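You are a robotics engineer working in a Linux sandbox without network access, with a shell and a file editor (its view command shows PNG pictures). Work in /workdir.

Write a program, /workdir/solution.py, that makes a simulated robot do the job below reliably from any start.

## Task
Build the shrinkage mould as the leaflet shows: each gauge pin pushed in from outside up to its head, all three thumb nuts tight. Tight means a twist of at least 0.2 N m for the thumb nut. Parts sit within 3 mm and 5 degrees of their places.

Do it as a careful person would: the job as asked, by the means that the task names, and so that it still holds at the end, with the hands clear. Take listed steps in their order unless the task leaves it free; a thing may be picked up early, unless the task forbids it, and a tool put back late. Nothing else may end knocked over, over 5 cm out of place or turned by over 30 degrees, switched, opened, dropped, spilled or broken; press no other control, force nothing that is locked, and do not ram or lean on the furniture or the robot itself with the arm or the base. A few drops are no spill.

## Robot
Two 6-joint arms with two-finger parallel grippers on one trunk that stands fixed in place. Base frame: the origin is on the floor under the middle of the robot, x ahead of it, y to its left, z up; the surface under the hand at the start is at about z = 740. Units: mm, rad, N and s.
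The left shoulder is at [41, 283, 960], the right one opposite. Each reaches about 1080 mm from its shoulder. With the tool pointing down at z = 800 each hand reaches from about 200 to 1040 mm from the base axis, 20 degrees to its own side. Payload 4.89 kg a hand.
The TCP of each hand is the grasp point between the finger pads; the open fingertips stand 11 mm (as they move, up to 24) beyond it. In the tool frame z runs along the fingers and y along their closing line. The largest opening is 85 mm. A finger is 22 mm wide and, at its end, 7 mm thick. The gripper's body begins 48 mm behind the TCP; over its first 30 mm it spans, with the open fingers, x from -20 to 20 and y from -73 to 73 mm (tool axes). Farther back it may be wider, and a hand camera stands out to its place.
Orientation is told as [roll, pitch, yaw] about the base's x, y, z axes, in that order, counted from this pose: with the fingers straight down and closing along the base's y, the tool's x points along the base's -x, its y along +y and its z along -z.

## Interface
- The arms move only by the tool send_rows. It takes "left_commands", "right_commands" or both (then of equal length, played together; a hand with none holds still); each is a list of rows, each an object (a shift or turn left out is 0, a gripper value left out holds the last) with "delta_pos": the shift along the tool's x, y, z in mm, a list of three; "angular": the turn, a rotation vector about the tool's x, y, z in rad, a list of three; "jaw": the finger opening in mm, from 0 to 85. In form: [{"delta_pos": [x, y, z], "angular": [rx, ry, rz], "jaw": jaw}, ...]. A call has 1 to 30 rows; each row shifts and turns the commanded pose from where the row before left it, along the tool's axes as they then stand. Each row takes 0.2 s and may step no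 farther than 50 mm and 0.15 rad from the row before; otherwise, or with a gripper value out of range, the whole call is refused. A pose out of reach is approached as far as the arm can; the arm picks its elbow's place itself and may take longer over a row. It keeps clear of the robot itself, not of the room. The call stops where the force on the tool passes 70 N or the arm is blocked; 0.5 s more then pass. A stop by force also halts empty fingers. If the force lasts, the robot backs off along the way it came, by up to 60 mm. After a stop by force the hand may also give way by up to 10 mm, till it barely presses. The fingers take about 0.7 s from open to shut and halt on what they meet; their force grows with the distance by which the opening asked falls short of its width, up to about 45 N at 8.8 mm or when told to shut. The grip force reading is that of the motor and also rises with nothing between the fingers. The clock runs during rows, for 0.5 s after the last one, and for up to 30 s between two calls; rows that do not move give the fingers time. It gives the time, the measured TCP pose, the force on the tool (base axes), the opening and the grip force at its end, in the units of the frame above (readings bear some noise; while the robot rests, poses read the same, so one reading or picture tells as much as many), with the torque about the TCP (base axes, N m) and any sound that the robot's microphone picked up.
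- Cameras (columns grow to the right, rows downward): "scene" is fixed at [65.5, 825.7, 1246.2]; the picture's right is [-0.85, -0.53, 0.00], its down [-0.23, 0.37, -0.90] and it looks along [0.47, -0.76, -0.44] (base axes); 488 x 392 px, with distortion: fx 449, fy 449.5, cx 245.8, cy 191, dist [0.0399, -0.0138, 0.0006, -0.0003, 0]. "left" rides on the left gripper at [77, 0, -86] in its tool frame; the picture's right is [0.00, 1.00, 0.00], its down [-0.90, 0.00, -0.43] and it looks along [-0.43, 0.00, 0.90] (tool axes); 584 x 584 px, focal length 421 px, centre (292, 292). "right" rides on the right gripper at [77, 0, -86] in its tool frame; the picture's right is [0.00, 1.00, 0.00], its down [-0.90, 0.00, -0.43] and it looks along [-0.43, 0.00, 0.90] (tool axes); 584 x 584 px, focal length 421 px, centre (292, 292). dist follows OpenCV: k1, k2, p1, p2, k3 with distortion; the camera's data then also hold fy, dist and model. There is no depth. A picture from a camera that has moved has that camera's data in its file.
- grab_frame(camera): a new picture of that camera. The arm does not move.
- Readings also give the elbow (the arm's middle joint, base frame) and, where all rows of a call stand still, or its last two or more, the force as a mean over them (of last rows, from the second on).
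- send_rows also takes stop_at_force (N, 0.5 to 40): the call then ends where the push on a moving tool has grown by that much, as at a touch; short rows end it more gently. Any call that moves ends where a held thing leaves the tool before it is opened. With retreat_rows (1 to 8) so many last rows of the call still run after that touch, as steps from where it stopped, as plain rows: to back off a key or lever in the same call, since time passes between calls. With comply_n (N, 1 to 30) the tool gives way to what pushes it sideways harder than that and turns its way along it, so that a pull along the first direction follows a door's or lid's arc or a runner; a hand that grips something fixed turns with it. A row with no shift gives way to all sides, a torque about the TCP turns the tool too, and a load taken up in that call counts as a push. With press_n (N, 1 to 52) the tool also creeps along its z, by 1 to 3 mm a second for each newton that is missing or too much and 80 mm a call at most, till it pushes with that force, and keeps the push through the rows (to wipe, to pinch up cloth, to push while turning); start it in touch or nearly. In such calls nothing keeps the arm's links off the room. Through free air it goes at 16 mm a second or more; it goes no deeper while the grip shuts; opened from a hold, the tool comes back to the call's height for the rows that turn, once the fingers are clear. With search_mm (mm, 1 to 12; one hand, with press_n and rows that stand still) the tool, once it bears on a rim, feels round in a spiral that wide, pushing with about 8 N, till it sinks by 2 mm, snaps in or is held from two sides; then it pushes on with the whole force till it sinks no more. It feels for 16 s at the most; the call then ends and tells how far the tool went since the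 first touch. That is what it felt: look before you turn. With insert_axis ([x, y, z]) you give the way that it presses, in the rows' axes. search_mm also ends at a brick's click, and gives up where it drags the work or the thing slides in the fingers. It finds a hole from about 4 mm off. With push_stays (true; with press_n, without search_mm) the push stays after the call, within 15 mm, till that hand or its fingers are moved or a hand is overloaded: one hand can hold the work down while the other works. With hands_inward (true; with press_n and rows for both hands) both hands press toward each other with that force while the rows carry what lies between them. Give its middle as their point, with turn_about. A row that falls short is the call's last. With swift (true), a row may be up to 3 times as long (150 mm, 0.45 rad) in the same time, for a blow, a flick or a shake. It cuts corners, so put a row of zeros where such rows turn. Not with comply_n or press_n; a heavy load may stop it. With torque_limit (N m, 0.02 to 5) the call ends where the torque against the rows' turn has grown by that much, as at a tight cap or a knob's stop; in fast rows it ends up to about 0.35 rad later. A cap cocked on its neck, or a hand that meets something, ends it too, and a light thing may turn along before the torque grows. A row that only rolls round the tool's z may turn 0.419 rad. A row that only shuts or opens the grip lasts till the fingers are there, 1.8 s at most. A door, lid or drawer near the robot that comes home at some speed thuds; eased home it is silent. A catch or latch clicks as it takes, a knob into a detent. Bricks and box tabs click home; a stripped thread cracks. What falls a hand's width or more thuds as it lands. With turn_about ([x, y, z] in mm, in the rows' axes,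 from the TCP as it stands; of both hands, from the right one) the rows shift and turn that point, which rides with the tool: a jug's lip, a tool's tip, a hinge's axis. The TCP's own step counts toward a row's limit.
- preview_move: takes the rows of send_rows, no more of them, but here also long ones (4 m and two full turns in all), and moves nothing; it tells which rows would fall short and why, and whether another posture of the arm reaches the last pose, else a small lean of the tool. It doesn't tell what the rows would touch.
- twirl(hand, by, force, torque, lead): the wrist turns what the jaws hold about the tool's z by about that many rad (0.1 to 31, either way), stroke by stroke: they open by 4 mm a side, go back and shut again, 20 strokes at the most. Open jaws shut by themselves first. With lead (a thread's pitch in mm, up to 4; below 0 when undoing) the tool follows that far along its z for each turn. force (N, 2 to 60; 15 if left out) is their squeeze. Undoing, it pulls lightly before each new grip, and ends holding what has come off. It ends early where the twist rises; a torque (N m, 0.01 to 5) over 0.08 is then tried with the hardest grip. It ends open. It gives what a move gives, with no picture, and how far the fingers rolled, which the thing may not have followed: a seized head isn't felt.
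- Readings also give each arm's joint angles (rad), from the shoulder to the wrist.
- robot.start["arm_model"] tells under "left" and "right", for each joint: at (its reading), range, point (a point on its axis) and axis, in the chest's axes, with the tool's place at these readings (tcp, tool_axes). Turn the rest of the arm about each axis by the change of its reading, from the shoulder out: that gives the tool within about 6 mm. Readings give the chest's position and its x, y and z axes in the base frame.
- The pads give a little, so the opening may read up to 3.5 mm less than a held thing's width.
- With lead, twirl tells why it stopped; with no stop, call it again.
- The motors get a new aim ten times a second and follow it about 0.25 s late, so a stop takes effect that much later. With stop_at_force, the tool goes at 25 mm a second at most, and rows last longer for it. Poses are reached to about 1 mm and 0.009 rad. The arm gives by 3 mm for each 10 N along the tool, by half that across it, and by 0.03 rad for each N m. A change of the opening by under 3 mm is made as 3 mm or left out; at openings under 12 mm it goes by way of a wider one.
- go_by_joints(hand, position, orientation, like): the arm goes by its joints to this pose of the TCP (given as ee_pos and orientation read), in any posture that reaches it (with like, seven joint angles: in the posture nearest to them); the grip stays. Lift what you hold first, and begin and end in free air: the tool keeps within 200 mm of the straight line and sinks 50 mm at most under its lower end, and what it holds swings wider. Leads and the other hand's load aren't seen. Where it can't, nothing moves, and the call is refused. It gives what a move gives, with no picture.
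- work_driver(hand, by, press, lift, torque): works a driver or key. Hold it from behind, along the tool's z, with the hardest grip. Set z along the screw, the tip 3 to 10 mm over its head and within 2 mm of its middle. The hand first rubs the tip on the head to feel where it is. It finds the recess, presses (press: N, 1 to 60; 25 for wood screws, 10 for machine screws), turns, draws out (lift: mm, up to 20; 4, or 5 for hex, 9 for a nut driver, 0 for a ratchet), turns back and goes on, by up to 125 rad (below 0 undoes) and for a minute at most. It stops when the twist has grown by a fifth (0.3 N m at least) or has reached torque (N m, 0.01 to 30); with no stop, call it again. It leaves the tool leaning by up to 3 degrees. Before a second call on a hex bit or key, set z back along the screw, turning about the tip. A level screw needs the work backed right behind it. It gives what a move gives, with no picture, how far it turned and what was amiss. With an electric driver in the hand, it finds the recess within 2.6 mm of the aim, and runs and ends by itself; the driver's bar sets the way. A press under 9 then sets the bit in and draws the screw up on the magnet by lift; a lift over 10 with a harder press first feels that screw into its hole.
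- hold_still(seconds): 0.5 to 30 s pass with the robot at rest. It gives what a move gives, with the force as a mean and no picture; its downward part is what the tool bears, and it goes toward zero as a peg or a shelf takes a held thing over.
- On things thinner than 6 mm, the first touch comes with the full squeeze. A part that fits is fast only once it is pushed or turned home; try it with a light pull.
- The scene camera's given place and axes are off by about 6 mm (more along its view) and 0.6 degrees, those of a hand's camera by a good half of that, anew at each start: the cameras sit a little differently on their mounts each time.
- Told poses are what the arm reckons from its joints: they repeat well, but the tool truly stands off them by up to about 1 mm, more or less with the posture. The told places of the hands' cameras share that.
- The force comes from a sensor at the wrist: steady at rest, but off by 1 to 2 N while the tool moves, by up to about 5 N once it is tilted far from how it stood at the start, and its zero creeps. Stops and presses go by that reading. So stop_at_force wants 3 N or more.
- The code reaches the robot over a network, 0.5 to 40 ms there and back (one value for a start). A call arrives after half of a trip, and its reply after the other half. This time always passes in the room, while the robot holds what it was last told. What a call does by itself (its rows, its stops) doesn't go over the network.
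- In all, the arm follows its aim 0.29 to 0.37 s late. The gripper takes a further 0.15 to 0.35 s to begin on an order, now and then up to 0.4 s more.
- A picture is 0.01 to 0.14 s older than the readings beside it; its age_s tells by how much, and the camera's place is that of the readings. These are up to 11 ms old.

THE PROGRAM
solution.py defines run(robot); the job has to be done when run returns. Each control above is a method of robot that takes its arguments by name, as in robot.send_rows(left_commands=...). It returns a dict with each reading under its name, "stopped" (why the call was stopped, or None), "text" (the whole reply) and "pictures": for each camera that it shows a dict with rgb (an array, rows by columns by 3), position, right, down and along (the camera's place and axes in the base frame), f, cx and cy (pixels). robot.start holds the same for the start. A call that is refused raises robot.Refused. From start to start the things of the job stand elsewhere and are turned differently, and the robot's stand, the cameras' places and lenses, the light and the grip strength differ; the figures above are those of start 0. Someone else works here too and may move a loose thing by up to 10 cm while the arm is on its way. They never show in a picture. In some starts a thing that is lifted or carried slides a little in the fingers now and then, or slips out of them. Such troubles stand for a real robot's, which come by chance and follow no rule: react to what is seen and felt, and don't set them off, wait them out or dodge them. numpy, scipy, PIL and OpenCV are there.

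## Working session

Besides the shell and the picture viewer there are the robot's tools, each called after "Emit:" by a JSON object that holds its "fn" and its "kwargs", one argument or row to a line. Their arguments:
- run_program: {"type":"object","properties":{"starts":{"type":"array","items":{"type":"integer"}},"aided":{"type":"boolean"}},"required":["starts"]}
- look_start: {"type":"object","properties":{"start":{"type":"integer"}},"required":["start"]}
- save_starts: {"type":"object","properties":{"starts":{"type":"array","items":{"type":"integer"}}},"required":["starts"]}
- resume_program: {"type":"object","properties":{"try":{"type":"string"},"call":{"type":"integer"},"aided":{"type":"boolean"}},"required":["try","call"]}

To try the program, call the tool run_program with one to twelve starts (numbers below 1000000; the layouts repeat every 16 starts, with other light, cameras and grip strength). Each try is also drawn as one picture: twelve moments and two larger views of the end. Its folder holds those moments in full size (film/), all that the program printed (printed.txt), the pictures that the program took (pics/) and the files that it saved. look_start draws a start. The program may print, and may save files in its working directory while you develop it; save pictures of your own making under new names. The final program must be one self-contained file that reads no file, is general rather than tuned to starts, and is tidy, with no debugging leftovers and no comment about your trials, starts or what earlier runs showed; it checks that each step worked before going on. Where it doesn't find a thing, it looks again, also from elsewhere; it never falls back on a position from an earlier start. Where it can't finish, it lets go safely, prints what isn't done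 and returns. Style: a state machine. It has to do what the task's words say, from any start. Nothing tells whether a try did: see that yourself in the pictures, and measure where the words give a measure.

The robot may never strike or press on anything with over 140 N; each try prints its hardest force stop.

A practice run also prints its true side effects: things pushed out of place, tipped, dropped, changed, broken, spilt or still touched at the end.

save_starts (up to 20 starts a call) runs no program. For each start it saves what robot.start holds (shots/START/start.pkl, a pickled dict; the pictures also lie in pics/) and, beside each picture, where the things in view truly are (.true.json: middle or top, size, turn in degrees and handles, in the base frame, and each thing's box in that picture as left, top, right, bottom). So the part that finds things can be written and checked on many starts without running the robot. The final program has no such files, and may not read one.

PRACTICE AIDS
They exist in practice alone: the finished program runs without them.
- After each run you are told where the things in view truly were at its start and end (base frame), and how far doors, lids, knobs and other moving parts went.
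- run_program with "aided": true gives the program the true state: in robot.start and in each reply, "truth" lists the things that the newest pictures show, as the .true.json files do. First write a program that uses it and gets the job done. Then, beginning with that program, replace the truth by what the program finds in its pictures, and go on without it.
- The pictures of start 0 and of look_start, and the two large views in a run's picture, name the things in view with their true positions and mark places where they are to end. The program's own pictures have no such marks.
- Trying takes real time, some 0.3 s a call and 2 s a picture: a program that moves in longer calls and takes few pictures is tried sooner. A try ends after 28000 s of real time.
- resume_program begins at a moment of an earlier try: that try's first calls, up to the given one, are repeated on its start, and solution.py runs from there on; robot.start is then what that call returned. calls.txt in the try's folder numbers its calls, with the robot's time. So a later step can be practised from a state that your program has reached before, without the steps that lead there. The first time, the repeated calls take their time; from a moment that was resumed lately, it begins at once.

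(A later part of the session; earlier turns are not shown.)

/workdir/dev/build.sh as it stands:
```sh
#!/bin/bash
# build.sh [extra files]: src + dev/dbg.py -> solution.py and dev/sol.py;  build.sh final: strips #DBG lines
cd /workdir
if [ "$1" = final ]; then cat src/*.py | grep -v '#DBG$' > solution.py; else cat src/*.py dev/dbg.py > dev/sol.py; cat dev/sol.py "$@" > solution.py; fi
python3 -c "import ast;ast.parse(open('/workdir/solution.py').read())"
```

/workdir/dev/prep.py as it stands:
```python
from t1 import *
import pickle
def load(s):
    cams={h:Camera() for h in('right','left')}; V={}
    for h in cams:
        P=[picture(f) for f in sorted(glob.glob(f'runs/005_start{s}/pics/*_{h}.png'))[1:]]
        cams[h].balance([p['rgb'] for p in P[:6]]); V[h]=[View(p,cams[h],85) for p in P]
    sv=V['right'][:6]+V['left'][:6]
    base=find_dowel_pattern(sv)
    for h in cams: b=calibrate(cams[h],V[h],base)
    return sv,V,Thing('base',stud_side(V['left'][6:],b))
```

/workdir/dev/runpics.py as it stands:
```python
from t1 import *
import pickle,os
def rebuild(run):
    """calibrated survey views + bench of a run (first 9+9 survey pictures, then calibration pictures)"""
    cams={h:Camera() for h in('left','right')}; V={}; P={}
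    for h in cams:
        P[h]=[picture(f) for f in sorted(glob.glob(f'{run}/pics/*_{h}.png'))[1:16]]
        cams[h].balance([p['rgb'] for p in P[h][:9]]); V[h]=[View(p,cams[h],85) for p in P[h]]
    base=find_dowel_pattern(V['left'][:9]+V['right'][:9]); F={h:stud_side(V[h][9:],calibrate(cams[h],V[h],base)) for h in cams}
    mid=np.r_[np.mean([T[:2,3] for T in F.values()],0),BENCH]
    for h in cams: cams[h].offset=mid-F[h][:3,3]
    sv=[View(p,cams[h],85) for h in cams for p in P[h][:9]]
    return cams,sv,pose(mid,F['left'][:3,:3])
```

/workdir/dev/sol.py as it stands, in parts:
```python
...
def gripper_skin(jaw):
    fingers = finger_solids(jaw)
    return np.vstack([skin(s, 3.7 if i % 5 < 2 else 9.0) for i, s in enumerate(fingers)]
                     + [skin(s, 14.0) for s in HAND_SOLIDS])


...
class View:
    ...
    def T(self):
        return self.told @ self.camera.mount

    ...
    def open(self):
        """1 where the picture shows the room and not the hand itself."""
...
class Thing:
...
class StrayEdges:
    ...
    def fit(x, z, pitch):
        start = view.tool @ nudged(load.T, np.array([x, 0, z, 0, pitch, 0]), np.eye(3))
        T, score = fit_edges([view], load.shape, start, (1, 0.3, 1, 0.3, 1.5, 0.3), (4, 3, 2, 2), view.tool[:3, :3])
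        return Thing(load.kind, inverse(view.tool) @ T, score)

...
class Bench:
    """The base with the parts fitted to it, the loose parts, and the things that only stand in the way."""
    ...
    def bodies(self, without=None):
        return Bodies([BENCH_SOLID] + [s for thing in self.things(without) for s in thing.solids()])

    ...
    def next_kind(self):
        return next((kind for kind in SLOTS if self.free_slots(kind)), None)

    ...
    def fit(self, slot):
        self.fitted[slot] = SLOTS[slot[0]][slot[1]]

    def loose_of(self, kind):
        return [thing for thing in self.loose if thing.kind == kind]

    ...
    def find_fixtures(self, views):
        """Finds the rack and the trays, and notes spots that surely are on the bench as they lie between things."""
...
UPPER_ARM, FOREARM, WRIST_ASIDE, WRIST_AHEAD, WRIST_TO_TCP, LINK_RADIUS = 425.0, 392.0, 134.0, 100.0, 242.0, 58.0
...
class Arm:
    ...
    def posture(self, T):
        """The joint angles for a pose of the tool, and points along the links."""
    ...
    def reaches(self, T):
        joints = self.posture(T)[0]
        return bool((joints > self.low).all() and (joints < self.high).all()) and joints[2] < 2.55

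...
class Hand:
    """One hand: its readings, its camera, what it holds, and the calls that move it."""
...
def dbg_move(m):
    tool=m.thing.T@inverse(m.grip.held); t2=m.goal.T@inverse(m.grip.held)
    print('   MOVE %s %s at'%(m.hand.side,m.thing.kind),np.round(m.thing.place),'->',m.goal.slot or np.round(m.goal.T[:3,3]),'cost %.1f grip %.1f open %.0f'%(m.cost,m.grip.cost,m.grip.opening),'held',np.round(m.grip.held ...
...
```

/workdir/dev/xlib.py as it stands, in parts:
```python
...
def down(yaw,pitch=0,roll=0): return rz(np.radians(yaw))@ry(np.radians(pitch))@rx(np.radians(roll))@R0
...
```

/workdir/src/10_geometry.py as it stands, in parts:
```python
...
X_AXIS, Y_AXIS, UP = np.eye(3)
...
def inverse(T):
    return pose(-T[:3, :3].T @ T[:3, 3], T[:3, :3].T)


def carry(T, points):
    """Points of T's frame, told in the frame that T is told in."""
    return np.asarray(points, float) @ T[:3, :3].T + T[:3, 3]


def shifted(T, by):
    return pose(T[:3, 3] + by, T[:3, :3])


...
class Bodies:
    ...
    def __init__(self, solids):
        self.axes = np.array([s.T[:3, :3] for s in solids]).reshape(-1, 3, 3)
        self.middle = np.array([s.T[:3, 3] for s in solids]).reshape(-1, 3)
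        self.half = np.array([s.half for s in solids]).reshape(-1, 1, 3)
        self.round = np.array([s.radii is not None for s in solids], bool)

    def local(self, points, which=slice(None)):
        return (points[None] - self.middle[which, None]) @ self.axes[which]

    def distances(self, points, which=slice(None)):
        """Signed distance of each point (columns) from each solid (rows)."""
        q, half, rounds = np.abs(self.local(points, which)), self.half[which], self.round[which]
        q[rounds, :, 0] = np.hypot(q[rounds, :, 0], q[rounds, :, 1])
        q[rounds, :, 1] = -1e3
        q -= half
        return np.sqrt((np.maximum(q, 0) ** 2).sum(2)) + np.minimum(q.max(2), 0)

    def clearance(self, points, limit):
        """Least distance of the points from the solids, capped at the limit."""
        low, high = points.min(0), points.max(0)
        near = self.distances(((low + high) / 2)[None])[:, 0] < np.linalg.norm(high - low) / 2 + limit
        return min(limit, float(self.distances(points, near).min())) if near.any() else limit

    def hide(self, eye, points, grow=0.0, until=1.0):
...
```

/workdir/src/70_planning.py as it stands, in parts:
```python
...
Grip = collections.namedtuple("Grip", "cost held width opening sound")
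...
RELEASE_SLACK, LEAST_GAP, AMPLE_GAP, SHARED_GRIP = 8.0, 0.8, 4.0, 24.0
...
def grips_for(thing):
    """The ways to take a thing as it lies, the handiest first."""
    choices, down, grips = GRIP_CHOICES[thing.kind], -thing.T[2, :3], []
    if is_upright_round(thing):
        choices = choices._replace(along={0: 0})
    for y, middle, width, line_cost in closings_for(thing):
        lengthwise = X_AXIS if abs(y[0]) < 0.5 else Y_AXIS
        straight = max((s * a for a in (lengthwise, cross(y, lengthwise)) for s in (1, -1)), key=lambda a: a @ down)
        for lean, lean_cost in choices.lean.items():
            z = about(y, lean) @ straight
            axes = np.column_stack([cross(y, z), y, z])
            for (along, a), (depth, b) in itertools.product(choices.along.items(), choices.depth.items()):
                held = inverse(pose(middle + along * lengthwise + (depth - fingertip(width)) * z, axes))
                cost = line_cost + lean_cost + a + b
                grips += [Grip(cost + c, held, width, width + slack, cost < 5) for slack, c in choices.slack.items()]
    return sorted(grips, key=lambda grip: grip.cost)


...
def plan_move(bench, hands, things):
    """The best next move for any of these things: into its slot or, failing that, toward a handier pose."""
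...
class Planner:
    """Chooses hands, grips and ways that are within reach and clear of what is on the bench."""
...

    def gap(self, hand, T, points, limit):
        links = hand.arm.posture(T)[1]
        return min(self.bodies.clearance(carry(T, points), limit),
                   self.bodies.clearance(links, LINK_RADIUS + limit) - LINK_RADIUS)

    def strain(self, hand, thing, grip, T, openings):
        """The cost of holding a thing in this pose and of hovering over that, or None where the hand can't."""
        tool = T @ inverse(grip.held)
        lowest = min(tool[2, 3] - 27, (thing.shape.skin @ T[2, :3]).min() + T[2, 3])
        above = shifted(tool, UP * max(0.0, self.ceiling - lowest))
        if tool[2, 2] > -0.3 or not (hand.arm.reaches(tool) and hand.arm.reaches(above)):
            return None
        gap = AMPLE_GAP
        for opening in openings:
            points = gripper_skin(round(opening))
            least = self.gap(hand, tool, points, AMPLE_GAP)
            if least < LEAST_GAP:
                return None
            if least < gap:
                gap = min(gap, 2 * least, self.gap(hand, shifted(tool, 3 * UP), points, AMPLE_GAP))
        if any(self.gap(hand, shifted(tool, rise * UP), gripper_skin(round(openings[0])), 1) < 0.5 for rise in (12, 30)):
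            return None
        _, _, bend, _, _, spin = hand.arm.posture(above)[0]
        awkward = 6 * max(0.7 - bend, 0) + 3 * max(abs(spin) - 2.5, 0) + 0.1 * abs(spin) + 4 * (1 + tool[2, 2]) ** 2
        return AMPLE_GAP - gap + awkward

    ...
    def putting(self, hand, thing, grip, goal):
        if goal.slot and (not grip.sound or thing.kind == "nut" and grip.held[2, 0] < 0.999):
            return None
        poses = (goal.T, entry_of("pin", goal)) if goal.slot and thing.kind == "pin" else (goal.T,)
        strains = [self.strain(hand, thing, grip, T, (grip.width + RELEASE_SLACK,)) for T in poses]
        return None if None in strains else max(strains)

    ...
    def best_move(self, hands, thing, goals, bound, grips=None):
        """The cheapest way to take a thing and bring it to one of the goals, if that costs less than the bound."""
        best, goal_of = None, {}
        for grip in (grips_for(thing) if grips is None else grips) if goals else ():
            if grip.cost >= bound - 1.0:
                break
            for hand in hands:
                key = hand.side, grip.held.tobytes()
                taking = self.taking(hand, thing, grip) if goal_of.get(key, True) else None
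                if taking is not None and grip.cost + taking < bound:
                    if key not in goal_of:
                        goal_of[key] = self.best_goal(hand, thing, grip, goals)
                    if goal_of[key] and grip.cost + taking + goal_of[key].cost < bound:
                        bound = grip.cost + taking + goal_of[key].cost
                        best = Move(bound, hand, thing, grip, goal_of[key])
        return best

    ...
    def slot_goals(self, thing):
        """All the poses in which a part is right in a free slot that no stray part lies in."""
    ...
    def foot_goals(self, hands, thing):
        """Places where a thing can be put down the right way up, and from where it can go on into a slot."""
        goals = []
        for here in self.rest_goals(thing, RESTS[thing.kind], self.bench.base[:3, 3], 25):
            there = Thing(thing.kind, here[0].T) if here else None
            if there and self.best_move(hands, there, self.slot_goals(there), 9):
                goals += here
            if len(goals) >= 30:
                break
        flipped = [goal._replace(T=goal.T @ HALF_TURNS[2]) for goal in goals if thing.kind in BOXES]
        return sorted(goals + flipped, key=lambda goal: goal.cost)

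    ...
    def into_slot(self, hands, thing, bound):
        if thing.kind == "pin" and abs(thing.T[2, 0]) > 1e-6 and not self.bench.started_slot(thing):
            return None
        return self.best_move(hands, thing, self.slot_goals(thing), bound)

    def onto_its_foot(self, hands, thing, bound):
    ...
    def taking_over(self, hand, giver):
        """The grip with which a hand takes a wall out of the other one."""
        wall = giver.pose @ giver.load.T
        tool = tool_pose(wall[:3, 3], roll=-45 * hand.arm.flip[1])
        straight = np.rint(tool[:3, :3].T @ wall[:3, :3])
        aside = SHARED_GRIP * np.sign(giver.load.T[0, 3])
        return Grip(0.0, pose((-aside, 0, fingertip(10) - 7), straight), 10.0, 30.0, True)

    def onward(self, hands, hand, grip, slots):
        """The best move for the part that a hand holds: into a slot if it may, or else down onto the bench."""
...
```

```bash
cd /workdir && python3 - <<'EOF'
p='/workdir/src/10_geometry.py'; s=open(p).read()
s=s.replace('''        self.round = np.array([s.radii is not None for s in solids], bool)
''','''        self.round = np.array([s.radii is not None for s in solids], bool)
        extent = (np.abs(self.axes) * self.half).sum(2)
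        self.low, self.high = self.middle - extent, self.middle + extent
''')
s=s.replace('''        low, high = points.min(0), points.max(0)
        near = self.distances(((low + high) / 2)[None])[:, 0] < np.linalg.norm(high - low) / 2 + limit
        return min(limit, float(self.distances(points, near).min())) if near.any() else limit
''','''        for _ in range(2):
            columns = np.ascontiguousarray(points.T)
            near = ((self.low - limit < columns.max(1)) & (self.high + limit > columns.min(1))).all(1)
            points = points[columns[2] < self.high[near, 2].max(initial=-np.inf) + limit]
            if not len(points):
                return limit
        return min(limit, float(self.distances(points, near).min()))
''')
s=s.replace('''        q -= half
        return np.sqrt((np.maximum(q, 0) ** 2).sum(2)) + np.minimum(q.max(2), 0)
''','''        x, y, z = np.moveaxis(q - half, 2, 0)
        outside = np.sqrt(sum(np.maximum(part, 0) ** 2 for part in (x, y, z)))
        return outside + np.minimum(np.maximum(np.maximum(x, y), z), 0)
''')
open(p,'w').write(s)
p='/workdir/src/70_planning.py'; s=open(p).read()
s=s.replace('''    def gap(self, hand, T, points, limit):
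        links = hand.arm.posture(T)[1]
        return min(self.bodies.clearance(carry(T, points), limit),
                   self.bodies.clearance(links, LINK_RADIUS + limit) - LINK_RADIUS)
''','''    def gap(self, hand, T, points, limit):
        """The least distance from these points of the hand, or from its arm, to anything."""
        arm = self.bodies.clearance(hand.arm.posture(T)[1], LINK_RADIUS + limit) - LINK_RADIUS
        return min(arm, self.bodies.clearance(carry(T, points), limit))
''')
old=s[s.index("        if tool[2, 2] > -0.3 or not (hand"):s.index("        _, _, bend, _, _, spin")]
new='''        if tool[2, 2] > -0.3 or not hand.arm.reaches(above):
            return None
        gap = AMPLE_GAP
        for opening in openings:
            points = carry(tool, gripper_skin(round(opening)))
            least = self.bodies.clearance(points, AMPLE_GAP)
            if least < LEAST_GAP:
                return None
            if least < gap:
                gap = min(gap, 2 * least, self.bodies.clearance(points + 3 * UP, AMPLE_GAP))
        points = gripper_skin(round(openings[0]))
        if not hand.arm.reaches(tool) or any(self.gap(hand, shifted(tool, z * UP), points, 1) < 0.5 for z in (10, 28)):
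            return None
'''
s=s.replace(old,new)
s=s.replace('''        if goal.slot and (not grip.sound or thing.kind == "nut" and grip.held[2, 0] < 0.999):
            return None
        poses =''','''        poses =''')
s=s.replace('''        return self.best_move(hands, thing, self.slot_goals(thing), bound)
''','''        grips = [grip for grip in grips_for(thing) if grip.sound]
        return self.best_move(hands, thing, self.slot_goals(thing), bound, grips)
''')
s=s.replace('''                grips += [Grip(cost + c, held, width, width + slack, cost < 5) for slack, c in choices.slack.items()]
''','''                sound = cost < 5 and (thing.kind != "nut" or z[0] > 0.999)
                grips += [Grip(cost + c, held, width, width + slack, sound) for slack, c in choices.slack.items()]
''')
s=s.replace("if there and self.best_move(hands, there, self.slot_goals(there), 9):","if there and self.into_slot(hands, there, 9):")
s=s.replace("            if grip.cost >= bound - 1.0:","            if grip.cost >= bound - 2.0:")
s=s.replace('''        choices = choices._replace(along={0: 0})
''','''        choices = choices._replace(along={0: 0}, lean={0: 0} if thing.kind == "nut" and down[0] > 0 else choices.lean)
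''')
open(p,'w').write(s)
EOF
dev/build.sh && cat > dev/t6.py <<'EOF'
# offline planner test from a pickled bench
from util import *
import pickle
st=pickle.load(open('shots/0/start.pkl','rb'))
class R: start=st
hands=[Hand(R,h) for h in('left','right')]
def bench_from(f):
    b=Bench(); b.base,l,fx=pickle.load(open(f,'rb')); b.loose=[Thing(*x) for x in l]; b.fixtures=[Thing(*x) for x in fx]
    import sol; old=sol.find_plates; sol.find_plates=lambda *a:[]; b.find_fixtures([]); sol.find_plates=old
    return b
def play(b,quiet=False):
  for i in range(50):
    k=b.next_kind()
    if not k: break
    m=plan_move(b,hands,b.loose_of(k))
    if not m: print('none',k,[t.place for t in b.loose_of(k)]); break
    if not quiet or not m.goal.slot or m.cost>5: dbg_move(m)
    b.loose.remove(m.thing); m.hand.aim=m.hand.pose=m.goal.T@inverse(m.grip.held)
    if m.goal.in_air:
        m.hand.load=Thing(k,m.grip.held); o=hands[m.hand is hands[0]]; P=Planner(b); g=P.taking_over(o,m.hand); m.hand.load=None
        o.aim=o.pose=m.goal.T@inverse(g.held); o.load=Thing(k,g.held); m=P.onward(hands,o,g,True); o.load=None; dbg_move(m)
    if m.goal.slot: b.fit(m.goal.slot)
    else: b.loose.append(Thing(k,m.goal.T))
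if __name__=='__main__': play(bench_from(sys.argv[1]),len(sys.argv)>2)
EOF
python3 -m cProfile -o /tmp/prof dev/t6.py /tmp/bench_runs_006_start12.pkl | cut -c1-150 | tail -16; python3 -c "
import pstats; pstats.Stats('/tmp/prof').sort_stats('cumtime').print_stats(22)" | tail -26 | cut -c1-140
```

```text
   MOVE right block at [ 551. -527.  760.] -> ('block', 5) cost 0.9 grip 0.0 open 34 held [ 0.   0.  18.4] lean 0/0 cpu 7
   MOVE right pin at [ 561. -166.  748.] -> ('pin', 3) cost 2.1 grip 0.0 open 29 held [-6.5  0.  19.3] lean 0/0 cpu 8
   MOVE right pin at [ 642. -455.  748.] -> ('pin', 0) cost 1.8 grip 0.0 open 29 held [ 6.5  0.  19.3] lean 0/0 cpu 8
   MOVE left pin at [739. 358. 748.] -> ('pin', 1) cost 2.3 grip 0.0 open 29 held [-6.5  0.  19.3] lean 0/0 cpu 8
   MOVE left pin at [763. 486. 748.] -> ('pin', 2) cost 2.1 grip 0.0 open 29 held [-6.5  0.  19.3] lean 0/0 cpu 9
   MOVE right pin at [536. 141. 755.] -> [560. -55. 748.] cost 6.4 grip 2.2 open 23 held [ 9.   0.  19.3] lean 10/0 cpu 11
   MOVE right pin at [560. -55. 748.] -> ('pin', 5) cost 1.4 grip 0.0 open 29 held [ 6.5  0.  19.3] lean 0/0 cpu 12
   MOVE right pin at [ 607. -316.  748.] -> [ 651. -225.  748.] cost 10.8 grip 7.0 open 20 held [ 6.  0. 21.] lean 0/0 cpu 13
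   MOVE right pin at [ 651. -225.  748.] -> ('pin', 4) cost 1.2 grip 0.0 open 29 held [-6.5  0.  19.3] lean 0/0 cpu 13
   MOVE left frame at [749. 196. 740.] -> ('frame', 0) cost 0.5 grip 0.0 open 71 held [ 0.   0.  27.2] lean 0/0 cpu 13
   MOVE left nut at [650. 347. 754.] -> [710. 180. 770.] cost 3.0 grip 1.0 open 42 held [-0.  0. 18.] lean 41/45 cpu 14
   MOVE left nut at [710. 180. 770.] -> ('nut', 1) cost 0.4 grip 0.0 open 42 held [ 0.  0. 18.] lean 0/0 cpu 14
   MOVE left nut at [662. 451. 755.] -> [710. 180. 770.] cost 3.1 grip 1.0 open 42 held [-0.  0. 18.] lean 40/45 cpu 14
   MOVE left nut at [710. 180. 770.] -> ('nut', 2) cost 0.4 grip 0.0 open 42 held [ 0.  0. 18.] lean 0/0 cpu 14
   MOVE left nut at [852. 396. 755.] -> [685. 155. 770.] cost 4.8 grip 1.0 open 42 held [-0.  0. 18.] lean 38/45 cpu 19
   MOVE right nut at [685. 155. 770.] -> ('nut', 0) cost 1.1 grip 0.0 open 42 held [ 0.  0. 18.] lean 0/0 cpu 19

   ncalls  tottime  percall  cumtime  percall filename:lineno(function)
    511/1    0.015    0.000   18.871   18.871 {built-in method builtins.exec}
        1    0.000    0.000   18.871   18.871 dev/t6.py:1(<module>)
        1    0.001    0.001   16.933   16.933 dev/t6.py:11(play)
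       25    0.005    0.000   16.895    0.676 /workdir/dev/sol.py:1531(plan_move)
      232    0.066    0.000   13.055    0.056 /workdir/dev/sol.py:1601(best_move)
       10    0.000    0.000   12.657    1.266 /workdir/dev/sol.py:1674(onto_its_foot)
    23367    0.441    0.000   11.979    0.001 /workdir/dev/sol.py:1556(strain)
      131    0.049    0.000   11.855    0.090 /workdir/dev/sol.py:1668(into_slot)
    12680    0.096    0.000    8.432    0.001 /workdir/dev/sol.py:1578(taking)
       10    0.004    0.000    8.212    0.821 /workdir/dev/sol.py:1645(foot_goals)
    31755    1.753    0.000    5.583    0.000 /workdir/dev/sol.py:1283(posture)
    25465    0.141    0.000    4.706    0.000 /workdir/dev/sol.py:1298(reaches)
    17215    1.179    0.000    4.162    0.000 /workdir/dev/sol.py:132(clearance)
     1164    0.101    0.000    4.150    0.004 /workdir/dev/sol.py:1588(best_goal)
    10482    0.036    0.000    4.019    0.000 /workdir/dev/sol.py:1583(putting)
      137    1.007    0.007    3.471    0.025 /workdir/dev/sol.py:1490(grips_for)
     7319    0.910    0.000    2.302    0.000 /workdir/dev/sol.py:123(distances)
     3367    0.011    0.000    2.090    0.001 {built-in method builtins.any}
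     6292    0.024    0.000    2.078    0.000 /workdir/dev/sol.py:1572(<genexpr>)
     4194    0.027    0.000    1.991    0.000 /workdir/dev/sol.py:1551(gap)
    629/1    0.010    0.000    1.803    1.803 <frozen importlib._bootstrap>:1349(_find_and_load)
    627/1    0.007    0.000    1.803    1.803 <frozen importlib._bootstrap>:1304(_find_and_load_unlocked)
```

Emit:
{"fn": "run_program", "kwargs": {
  "starts": [1,12]
}}

```text
start 1: the program crashed; ended at 676 s after 350 calls; force stops 0; side effects: none; picture: runs/008_start1/film.png
truly, at the start (base frame, mm): mould base middle [745.0, -34.0, 778.0], turned 92.0 degrees; mould wall middle [674.0, -290.0, 768.0], turned -90.0 degrees; mould wall middle [720.0, -290.0, 768.0], turned -90.0 degrees; mould wall middle [766.0, -290.0, 768.0], turned -90.0 degrees; mould wall middle [812.0, -290.0, 768.0], turned -90.0 degrees; end block middle [869.0, -286.0, 760.0], turned 26.0 degrees; gauge pin middle [591.0, 436.0, 748.0], turned -22.0 degrees; end block middle [571.0, 34.0, 760.0], turned 132.0 degrees; gauge pin middle [461.0, 243.0, 748.0], turned -99.0 degrees; end block middle [564.0, -546.0, 760.0], turned -95.0 degrees; gauge pin middle [519.0, 143.0, 748.0], turned 134.0 degrees; end block middle [604.0, -317.0, 760.0], turned 29.0 degrees; gauge pin middle [603.0, -398.0, 748.0], turned -157.0 degrees; end block middle [713.0, -482.0, 760.0], turned -105.0 degrees; gauge pin middle [533.0, -82.0, 748.0], turned 68.0 degrees; end block middle [696.0, -434.0, 760.0], turned 96.0 degrees
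truly, at the end (base frame, mm): mould base middle [745.0, -34.0, 778.0], turned 92.0 degrees; mould wall middle [721.0, -35.0, 776.0], turned -88.0 degrees; mould wall middle [671.0, -37.0, 776.0], turned -88.0 degrees; mould wall middle [771.0, -33.0, 776.0], turned -88.0 degrees; mould wall middle [820.0, -31.0, 776.0], turned -88.0 degrees; end block middle [743.0, 55.0, 776.0], turned -88.0 degrees; gauge pin middle [611.0, 263.0, 748.0], turned 149.0 degrees; end block middle [748.0, -123.0, 776.0], turned 92.0 degrees; gauge pin middle [699.0, -126.0, 776.0], turned -88.0 degrees; end block middle [793.0, 57.0, 776.0], turned -88.0 degrees; gauge pin middle [534.0, 72.0, 748.0], turned 127.0 degrees; end block middle [699.0, -124.0, 776.0], turned -88.0 degrees; gauge pin middle [748.0, -124.0, 776.0], turned -88.0 degrees; end block middle [799.0, -121.0, 776.0], turned -88.0 degrees; gauge pin middle [533.0, -82.0, 748.0], turned 68.0 degrees; end block middle [693.0, 53.0, 776.0], turned 92.0 degrees
 [0.1 0.9 0.2]
   rest [-0.42  0.35 -0.34] [-0.4 -6.9  1. ]
   rest [-0.42  0.35 -0.34] [-0.4 -6.9  1. ]
[check]
   check 0.72 [-1.55 -0.05  1.08] 5.9 clock 657
   -> d044_check.jpg
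check: the pin is not seen in its place
TROUBLE right [ 748.29 -143.63  854.39] 24.1 657.0
[recover]
[search]
Traceback (most recent call last):
  File "solution.py", line 2136, in run
    Job(robot).run()
    ~~~~~~~~~~~~~~^^
  File "solution.py", line 1758, in run
    state = state()
  File "solution.py", line 2109, in search
    self.bench.take_stock(views, area)
    ~~~~~~~~~~~~~~~~~~~~~^^^^^^^^^^^^^
  File "solution.py", line 1247, in take_stock
    self.find_upright_parts(views, area)
    ~~~~~~~~~~~~~~~~~~~~~~~^^^^^^^^^^^^^
  File "solution.py", line 1219, in find_upright_parts
    self.admit([part for part in find_brass(views, area, blockers) if part.kind in kinds], area)
                                 ~~~~~~~~~~^^^^^^^^^^^^^^^^^^^^^^^
  File "solution.py", line 1004, in find_brass
    nuts = distinct(filter(None, (fit_nut(near, spot, blockers) for spot, near in spots)), 18, 0.45)
  File "solution.py", line 604, in distinct
    for thing in sorted(things, key=lambda t: -t.score):
                 ~~~~~~^^^^^^^^^^^^^^^^^^^^^^^^^^^^^^^^
  File "solution.py", line 1004, in <genexpr>
    nuts = distinct(filter(None, (fit_nut(near, spot, blockers) for spot, near in spots)), 18, 0.45)
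                                  ~~~~~~~^^^^^^^^^^^^^^^^^^^^^^
  File "solution.py", line 977, in fit_nut
    match = brass_match(views, shape, places, axes)
  File "solution.py", line 950, in brass_match
    return mean_in_views(views, values_in).mean(1)
           ~~~~~~~~~~~~~~~~~~~~~~~~~~~~~~~~~~~~^^^
numpy.exceptions.AxisError: axis 1 is out of bounds for array of dimension 0

start 12: the program ran to its end; ended at 1348 s after 639 calls; force stops 0; side effects: none; picture: runs/008_start12/film.png
truly, at the start (base frame, mm): mould base middle [725.0, -50.0, 778.0], turned -90.0 degrees; mould wall middle [683.0, -461.0, 745.0], turned -89.0 degrees; mould wall middle [721.0, -195.0, 760.0], turned -178.0 degrees; mould wall middle [938.0, -334.0, 760.0], turned 85.0 degrees; mould wall middle [862.0, -340.0, 768.0], turned -90.0 degrees; end block middle [549.0, -31.0, 760.0], turned -101.0 degrees; gauge pin middle [761.0, 470.0, 748.0], turned 82.0 degrees; end block middle [626.0, -565.0, 760.0], turned 101.0 degrees; gauge pin middle [743.0, 374.0, 748.0], turned -102.0 degrees; end block middle [842.0, -493.0, 760.0], turned 44.0 degrees; gauge pin middle [533.0, 127.0, 756.0], turned 81.0 degrees; end block middle [631.0, -391.0, 760.0], turned -68.0 degrees; gauge pin middle [562.0, -150.0, 748.0], turned -92.0 degrees; end block middle [548.0, -577.0, 760.0], turned -70.0 degrees; gauge pin middle [613.0, -330.0, 748.0], turned 115.0 degrees; end block middle [551.0, -527.0, 760.0], turned -128.0 degrees
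truly, at the end (base frame, mm): mould base middle [725.0, -50.0, 778.0], turned -90.0 degrees; mould wall middle [800.0, -50.0, 776.0], turned -90.0 degrees; mould wall middle [650.0, -50.0, 776.0], turned 90.0 degrees; mould wall middle [700.0, -50.0, 776.0], turned -90.0 degrees; mould wall middle [750.0, -51.0, 776.0], turned 90.0 degrees; end block middle [725.0, 39.0, 776.0], turned 90.0 degrees; end block middle [675.0, 39.0, 776.0], turned -90.0 degrees; end block middle [667.0, -215.0, 762.0], turned -150.0 degrees; gauge pin middle [675.0, 40.0, 776.0], turned 90.0 degrees; end block middle [674.0, -139.0, 776.0], turned -90.0 degrees; gauge pin middle [663.0, -217.0, 759.0], turned -150.0 degrees; end block middle [725.0, -139.0, 776.0], turned -90.0 degrees; filling frame middle [749.0, 196.0, 754.0], turned -96.0 degrees; thumb nut middle [669.0, 442.0, 753.0], turned -53.0 degrees; thumb nut middle [658.0, 339.0, 753.0], turned -44.0 degrees; thumb nut middle [864.0, 398.0, 753.0], turned 8.0 degrees
5  0.  19.3] lean 0/0 cpu 215
[inspect]
   not seen again pin [ 651.04 -224.42  748.86] 0.34 False
   -> d073_inspect.jpg
inspect: the pin is not where it was
TROUBLE right [ 645.69 -228.22  854.41] 85.0 1092.3
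[recover]
[search]
   -> d074_search.jpg
[survey]
   base 1.00 [725.49 -50.55 740.21] yaw -90 rise 0.0
   wall 1.00 [650.49 -50.   776.21] yaw -90 rise 0.0
   wall 1.00 [700.49 -50.37 776.21] yaw -90 rise 0.0
   wall 1.00 [750.49 -50.73 776.21] yaw -90 rise 0.0
   wall 1.00 [800.49 -51.1  776.21] yaw -90 rise 0.0
   block 1.00 [676.15  38.81 776.21] yaw -0 rise 0.0
   block 1.00 [726.14  38.45 776.21] yaw -0 rise 0.0
   block 1.00 [776.14  38.08 776.21] yaw -0 rise 0.0
   block 1.00 [ 674.84 -139.18  776.21] yaw -0 rise 0.0
   block 1.00 [ 724.84 -139.55  776.21] yaw -0 rise 0.0
   block 1.00 [ 774.83 -139.92  776.21] yaw -0 rise 0.0
   pin 1.00 [676.27  55.31 776.21] yaw -90 rise 0.0
   pin 1.00 [726.27  54.95 776.21] yaw -90 rise 0.0
   pin 1.00 [ 674.72 -155.68  776.21] yaw 90 rise 0.0
   pin 1.00 [776.26  54.58 776.21] yaw -90 rise 0.0
   pin 1.00 [ 724.71 -156.05  776.21] yaw 90 rise 0.0
   frame 0.84 [748.93 195.43 739.5 ] yaw -96 rise 0.0
   nut 0.86 [852.44 395.62 753.76] yaw 8 rise -6.5
   nut 0.85 [661.46 451.33 754.64] yaw -53 rise -6.0
   nut 0.85 [649.7  346.66 753.81] yaw -45 rise -4.2
   leaflet 0.88 [996.77  64.59 740.  ] yaw -8 rise 0.0
   rack 0.71 [ 788.09 -340.73  740.  ] yaw 90 rise 0.0
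   tray 0.72 [565.44 233.86 740.  ] yaw 87 rise 0.0
   tray 0.70 [ 557.57 -350.46  740.  ] yaw -94 rise 0.0
[choose]
choose: no pin can be taken
TROUBLE right [ 449.8  -538.96 1045.96] 85.0 1162.1
[recover]
[search]
   found pin 0.37 [ 648.34 -224.23  753.34] [0.93 0.   0.36] yaw 90 None
   -> d075_search.jpg
[choose]
choose: no pin can be taken
TROUBLE right [ 664.3  -156.08  947.1 ] 85.0 1189.8
[recover]
[search]
   -> d076_search.jpg
[choose]
choose: no pin can be taken
TROUBLE right [ 567.07 -303.55  952.12] 85.0 1228.2
[recover]
[search]
   -> d077_search.jpg
[choose]
choose: no pin can be taken
TROUBLE right [ 566.85 -303.04  952.  ] 85.0 1266.1
[recover]
[search]
   found pin 0.41 [ 648.75 -224.17  753.76] [ 0.94 -0.    0.34] yaw 96 None
   -> d078_search.jpg
[choose]
choose: no pin can be taken
TROUBLE right [ 721.56 -224.92  969.85] 85.0 1299.1
[recover]
[search]
   -> d079_search.jpg
[choose]
choose: no pin can be taken
TROUBLE right [ 721.78 -224.35  970.3 ] 85.0 1331.0
[finish]
Not done: 1 x pin, 1 x frame, 3 x nut
clock 1348 cpu 280
```

```bash
cd /workdir && grep -v "^\[\|->  *d0\|call send_rows {'stop_at" runs/008_start1/printed.txt | sed -n '28,400p' | cut -c1-190 | grep -v "^   ->" | head -170
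```

```text
   pin 0.76 [507.95 154.11 747.5 ] yaw -46 rise 0.0
   pin 0.75 [605.71 429.51 747.5 ] yaw 158 rise 0.0
   pin 0.72 [539.42 -67.67 747.5 ] yaw -113 rise 0.0
   pin 0.67 [457.89 227.22 747.5 ] yaw 85 rise 0.0
   pin 0.67 [ 583.35 -249.9   747.5 ] yaw 21 rise 0.0
   pin 0.66 [ 588.41 -404.65  747.5 ] yaw 25 rise 0.0
   wall 0.82 [ 812.17 -290.52  766.94] yaw 90 rise -0.0
   wall 0.81 [ 766.24 -290.32  767.42] yaw 90 rise 0.2
   wall 0.79 [ 673.97 -290.53  768.08] yaw 90 rise 0.1
   wall 0.75 [ 720.   -290.32  767.37] yaw 90 rise 0.4
   block 0.87 [ 713.05 -483.17  759.75] yaw 165 rise -0.0
   block 0.86 [571.41  33.62 760.24] yaw 42 rise 0.0
   block 0.86 [ 604.2  -317.38  759.5 ] yaw 119 rise 0.0
   block 0.86 [ 869.46 -286.94  759.5 ] yaw 116 rise 0.0
   block 0.84 [ 563.84 -547.14  759.71] yaw 175 rise -0.0
   block 0.82 [ 696.52 -434.93  759.5 ] yaw 6 rise 0.0
   leaflet 0.87 [904.16  26.52 740.  ] yaw -2 rise 0.0
   rack 0.43 [ 742.72 -290.55  740.  ] yaw 90 rise 0.0
   tray 0.82 [513.23 315.04 740.  ] yaw 92 rise 0.0
   tray 0.77 [ 519.81 -300.07  740.  ] yaw -90 rise 0.0
   MOVE right wall at [ 812. -291.  767.] -> ('wall', 0) cost 1.8 grip 0.0 open 26 held [ 0.   0.  17.5] lean 0/0 cpu 53
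   seen 0.88 [-0.36  0.08  1.07] yaw 0.03 rise -0.2 z 28.0
   MOVE right wall at [ 812. -290.  768.] -> ('wall', 0) cost 0.4 grip 0.0 open 26 held [ 0.   0.  17.5] lean 0/0 cpu 53
   width 9.9 [-0.8  0.5  0.4] [ 0.04 -0.53  0.15]
   in hand 0.76 [-0.33  0.1   0.13] [ 0.04 -0.11  0.16]
   mould 0.79 [-0.32  0.03 -0.02] 0.09
   rest [-0.44  0.56 -0.33] [-1.7 -0.6  3.2]
   rest [-0.44  0.56 -0.33] [-1.7 -0.6  3.2]
   check 0.87 [ 0.3  -0.56 -0.22] 0.1 clock 182
   MOVE right wall at [ 766. -290.  767.] -> ('wall', 1) cost 0.8 grip 0.0 open 26 held [ 0.   0.  17.5] lean 0/0 cpu 54
   seen 0.85 [-0.35 -0.17  0.45] yaw 0.07 rise -0.0 z 27.9
   MOVE right wall at [ 766. -290.  768.] -> ('wall', 1) cost 0.4 grip 0.0 open 26 held [ 0.   0.  17.5] lean 0/0 cpu 54
   width 9.9 [-1.2  1.6  1.4] [-0.06 -0.1  -0.57]
   in hand 0.82 [-0.37  0.03 -0.39] [ 0.01 -0.03  0.16]
   mould 0.71 [0.37 0.04 0.  ] -0.02
   rest [-0.2  -0.15  0.6 ] [-0.8  1.2 -1.3]
   rest [-0.2  -0.15  0.6 ] [-0.8  1.2 -1.3]
   check 0.92 [ 0.33 -0.09 -0.28] 0.0 clock 209
   MOVE right wall at [ 674. -291.  768.] -> ('wall', 2) cost 0.8 grip 0.0 open 26 held [ 0.   0.  17.5] lean 0/0 cpu 55
   seen 0.86 [-0.12  0.13 -0.4 ] yaw -0.11 rise -0.1 z 27.7
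   MOVE right wall at [ 674. -290.  768.] -> ('wall', 2) cost 0.4 grip 0.0 open 26 held [ 0.   0.  17.5] lean 0/0 cpu 55
   width 9.9 [-1.9  0.7  0.7] [-0.23  0.06 -0.02]
   in hand 0.79 [-0.06  0.1  -0.1 ] [ 0.03 -0.05  0.17]
   mould 0.72 [0.19 0.08 0.01] -0.02
   rest [0.46 0.28 0.57] [-0.7  0.6  0.6]
   rest [0.46 0.28 0.57] [-0.7  0.6  0.6]
   check 0.86 [-0.43  0.66  0.2 ] 0.4 clock 235
   MOVE right wall at [ 720. -290.  767.] -> ('wall', 3) cost 3.5 grip 0.5 open 26 held [ 0.  0. 22.] lean 0/0 cpu 56
   seen 0.83 [-0.1  -0.18  0.68] yaw -0.08 rise -0.2 z 28.0
   MOVE right wall at [ 720. -291.  768.] -> ('wall', 3) cost 3.1 grip 0.5 open 26 held [ 0.  0. 22.] lean 0/0 cpu 56
   width 9.9 [-0.1  0.7  0.4] [-0.2   0.55  0.51]
   in hand 0.81 [0.56 0.08 0.8 ] [0.03 0.21 0.12]
   mould 0.66 [-0.11 -0.23 -0.  ] -0.02
   rest [-0.19 -0.36 -0.83] [-2.9  3.7  3.4]
   rest [-0.19 -0.36 -0.83] [-2.9  3.7  3.4]
   check 0.92 [-0.1   0.    0.03] 0.2 clock 261
   MOVE right block at [ 713. -483.  760.] -> ('block', 0) cost 1.3 grip 0.0 open 34 held [ 0.   0.  18.4] lean 0/0 cpu 57
   seen 0.82 [-0.15  0.22 -0.5 ] yaw 0.12 rise 0.0 z 19.2
   MOVE right block at [ 713. -483.  760.] -> ('block', 0) cost 0.2 grip 0.0 open 34 held [ 0.   0.  18.4] lean 0/0 cpu 58
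   width 18.0 [-0.3  0.   0.5] [-0.22  0.19  0.  ]
   in hand 0.75 [ 0.01  0.12 -0.73] [-0.   -0.61  0.14]
   mould 0.64 [0.39 0.08 0.02] 0.07
   rest [0.08 0.46 0.18] [-0.6  0.7  1.8]
   rest [0.08 0.46 0.18] [-0.6  0.7  1.8]
   check 0.74 [0.57 0.14 0.72] 0.3 clock 292
   MOVE right block at [571.  34. 760.] -> ('block', 1) cost 0.7 grip 0.0 open 34 held [ 0.   0.  18.4] lean 0/0 cpu 58
   seen 0.81 [-0.06  0.3  -0.16] yaw -0.05 rise -0.1 z 20.1
   MOVE right block at [571.  34. 760.] -> ('block', 1) cost 0.2 grip 0.0 open 34 held [ 0.   0.  18.4] lean 0/0 cpu 59
   width 18.0 [0.2 0.9 0.2] [ 0.58  0.04 -0.6 ]
   in hand 0.73 [ 0.26  0.13 -0.58] [-0.01 -0.32 -0.03]
   mould 0.70 [-0.27  0.13 -0.01] -0.11
   rest [-0.1  -0.27  0.34] [-0.7 -2.3  1.6]
   rest [-0.1  -0.27  0.34] [-0.7 -2.3  1.6]
   check 0.87 [-0.75  0.49  0.85] 0.1 clock 320
   MOVE right block at [ 604. -317.  760.] -> ('block', 2) cost 1.2 grip 0.0 open 34 held [ 0.   0.  18.4] lean 0/0 cpu 60
   seen 0.83 [-0.19  0.03  0.82] yaw 0.29 rise 0.3 z 20.3
   MOVE right block at [ 604. -317.  760.] -> ('block', 2) cost 0.4 grip 0.0 open 34 held [ 0.   0.  18.4] lean 0/0 cpu 60
   width 18.0 [0.4 0.6 0.6] [ 0.42 -0.22  0.68]
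   in hand 0.68 [-0.35  0.24  0.23] [-0.   -0.07  0.07]
   mould 0.67 [ 0.05  0.11 -0.01] 0.02
   rest [ 0.5   0.48 -0.95] [-1.5  0.   4.7]
   rest [ 0.5   0.48 -0.95] [-1.5  0.   4.7]
   check 0.83 [-0.01 -0.24  0.47] 0.7 clock 356
   MOVE right block at [ 869. -287.  760.] -> ('block', 4) cost 1.2 grip 0.0 open 34 held [ 0.   0.  18.4] lean 0/0 cpu 61
   seen 0.87 [-0.13  0.03  0.89] yaw -0.56 rise -0.0 z 20.4
   MOVE right block at [ 869. -287.  760.] -> ('block', 4) cost 0.4 grip 0.0 open 34 held [ 0.   0.  18.4] lean 0/0 cpu 61
   width 18.0 [-0.2  0.7  0. ] [ 0.11  0.02 -0.21]
   in hand 0.75 [ 0.13  0.07 -0.2 ] [ 0.14 -0.72  0.01]
   mould 0.74 [ 0.22 -0.63 -0.  ] 0.02
   rest [ 0.11 -0.18 -0.35] [-0.8  0.3  3.5]
   rest [ 0.11 -0.18 -0.35] [-0.8  0.3  3.5]
   check 0.80 [-0.64  0.3   0.75] 0.3 clock 393
   MOVE right block at [ 564. -547.  760.] -> ('block', 5) cost 1.2 grip 0.0 open 34 held [ 0.   0.  18.4] lean 0/0 cpu 62
   seen 0.85 [-0.03  0.15  0.09] yaw 0.05 rise 0.1 z 19.8
   MOVE right block at [ 564. -547.  760.] -> ('block', 5) cost 0.2 grip 0.0 open 34 held [ 0.   0.  18.4] lean 0/0 cpu 62
   width 18.0 [0.2 0.7 0.8] [-0.42  0.18 -0.28]
   call send_rows {} stopped in row 5 (right hand): the held thing left the tool; the commanded pose is now the measured one [-0.3  0.9  0.5] 0.0 | right joints allow a turn about the tool's
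carry: the block slipped out of the fingers
TROUBLE right [ 578.59 -477.11  868.83] 0.0 411.4
   found block 0.86 [ 568.67 -523.63  759.41] [-0.  0.  1.] yaw 177 None
   MOVE right block at [ 697. -435.  760.] -> ('block', 5) cost 0.7 grip 0.0 open 34 held [ 0.   0.  18.4] lean 0/0 cpu 66
   seen 0.80 [-0.09  0.41  0.21] yaw -0.12 rise -0.1 z 19.7
   MOVE right block at [ 696. -435.  760.] -> ('block', 5) cost 0.2 grip 0.0 open 34 held [ 0.   0.  18.4] lean 0/0 cpu 66
   width 18.0 [-0.3 -0.1  1.1] [-0.8   0.4  -0.45]
   in hand 0.62 [-1.02 -0.01 -0.49] [-0.05 -0.22  0.04]
   mould 0.67 [-0.35  0.08  0.  ] 0.02
   rest [ 0.57 -0.14  0.75] [-3.   1.5  1. ]
   rest [ 0.57 -0.14  0.75] [-3.   1.5  1. ]
   check 0.70 [-0.33  0.07  0.98] 0.2 clock 465
   MOVE right block at [ 569. -524.  760.] -> ('block', 3) cost 1.6 grip 0.0 open 34 held [ 0.   0.  18.4] lean 0/0 cpu 67
   seen 0.85 [0.03 0.1  0.84] yaw -0.08 rise -0.1 z 20.3
   MOVE right block at [ 569. -524.  760.] -> ('block', 3) cost 0.7 grip 0.0 open 34 held [ 0.   0.  18.4] lean 0/0 cpu 68
   width 18.0 [0.2 0.8 0.9] [-0.72  0.05 -0.18]
   in hand 0.69 [-0.82 -0.01 -0.66] [ 0.11 -0.78 -0.05]
   mould 0.73 [ 0.03  0.35 -0.03] -0.02
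   rest [ 1.09 -0.42  0.12] [-4.7 -0.5  0.6]
   rest [ 1.09 -0.42  0.12] [-4.7 -0.5  0.6]
   check 0.78 [-0.18 -0.18  0.42] 0.3 clock 498
   MOVE left pin at [606. 430. 748.] -> ('pin', 2) cost 2.0 grip 0.0 open 29 held [ 6.5  0.  19.3] lean 0/0 cpu 69
   seen 0.73 [0.86 0.41 0.91] yaw 0.06 rise 0.8 z 8.4
   MOVE left pin at [607. 430. 748.] -> ('pin', 2) cost 1.3 grip 0.0 open 29 held [ 6.5  0.  19.3] lean 0/0 cpu 69
   width 15.7 [ 1.  -0.7 -0.2] [0.1  0.46 0.35]
   call send_rows {} stopped in row 11 (left hand): the held thing left the tool; the commanded pose is now the measured one [ 1.1 -0.6 -0.5] 0.0 | left joints allow a turn about the tool's 
carry: the pin slipped out of the fingers
TROUBLE left [653.31 140.28 857.21] 0.0 522.7
   found pin 0.79 [539.29 -68.45 748.17] [-0.11  0.    0.99] yaw -112 None
   found pin 0.73 [596.58 271.34 747.2 ] [0.04 0.   1.  ] yaw -33 None
   found pin 0.51 [542.36 -56.27 760.13] [-0.05  0.    1.  ] yaw -113 None
   MOVE left pin at [508. 154. 748.] -> ('pin', 5) cost 2.0 grip 0.0 open 29 held [-6.5  0.  19.3] lean 0/0 cpu 74
   seen 0.89 [0.43 0.25 0.76] yaw -0.54 rise -0.5 z 8.3
   MOVE left pin at [508. 154. 748.] -> ('pin', 5) cost 1.3 grip 0.0 open 29 held [-6.5  0.  19.3] lean 0/0 cpu 74
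   width 0.0 [ 1.  -0.3 -0.3] [-0.11 -0.19 -0.19]
pick: the fingers did not shut on the pin
TROUBLE left [503.76 158.85 766.58] 28.7 564.4
   not seen again pin [508.38 154.36 747.5 ] 0.00 False
   MOVE left pin at [458. 227. 748.] -> ('pin', 2) cost 1.9 grip 0.0 open 29 held [ 6.5  0.  19.3] lean 0/0 cpu 76
   seen 0.58 [0.41 0.43 0.5 ] yaw -0.58 rise 2.4 z 8.0
   MOVE left pin at [458. 228. 748.] -> ('pin', 2) cost 1.4 grip 0.0 open 29 held [ 6.5  0.  19.3] lean 0/0 cpu 76
   width 15.7 [ 1.2 -0.7 -0.7] [0.27 0.1  0.23]
   in hand 0.60 [-0.25 -0.15 -0.51] [-0.    0.15 -0.04]
   mould 0.60 [-0.48  0.41 -0.01] 0.30
   in hand 0.63 [-0.21 -0.16 -0.33] [ 0.    0.09 -0.08]
   rest [-1.74 39.13  0.26] [ 2.  -0.7 -0.3]
   rest [ 0.15 -0.28 -0.1 ] [ 0.8 -6.2 -1.1]
   rest [ 0.15 -0.28 -0.1 ] [ 0.8 -6.2 -1.1]
   check 0.56 [ 0.05 -0.06  0.56] 2.3 clock 618
   MOVE right pin at [ 588. -405.  748.] -> ('pin', 1) cost 2.0 grip 0.0 open 29 held [-6.5  0.  19.3] lean 0/0 cpu 78
   seen 0.75 [-0.04  0.73 -0.74] yaw -0.80 rise 0.3 z 6.8
   MOVE right pin at [ 588. -404.  748.] -> ('pin', 1) cost 1.4 grip 0.0 open 29 held [-6.5  0.  19.3] lean 0/0 cpu 78
   width 15.7 [-0.5  1.4  0.6] [-0.52 -0.13  0.28]
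   in hand 0.58 [-0.74 -0.03  0.11] [ 0.    0.15 -0.06]
   mould 0.59 [ 0.34 -0.36 -0.03] -0.50
   in hand 0.62 [-0.83 -0.   -0.09] [ 0.   -0.32 -0.  ]
   rest [-0.59 39.    0.11] [0.1 0.9 0.2]
   rest [-0.42  0.35 -0.34] [-0.4 -6.9  1. ]
   rest [-0.42  0.35 -0.34] [-0.4 -6.9  1. ]
   check 0.72 [-1.55 -0.05  1.08] 5.9 clock 657
check: the pin is not seen in its place
TROUBLE right [ 748.29 -143.63  854.39] 24.1 657.0
Traceback (most recent call last):
  File "solution.py", line 2136, in run
    Job(robot).run()
    ~~~~~~~~~~~~~~^^
  File "solution.py", line 1758, in run
    state = state()
  File "solution.py", line 2109, in search
```

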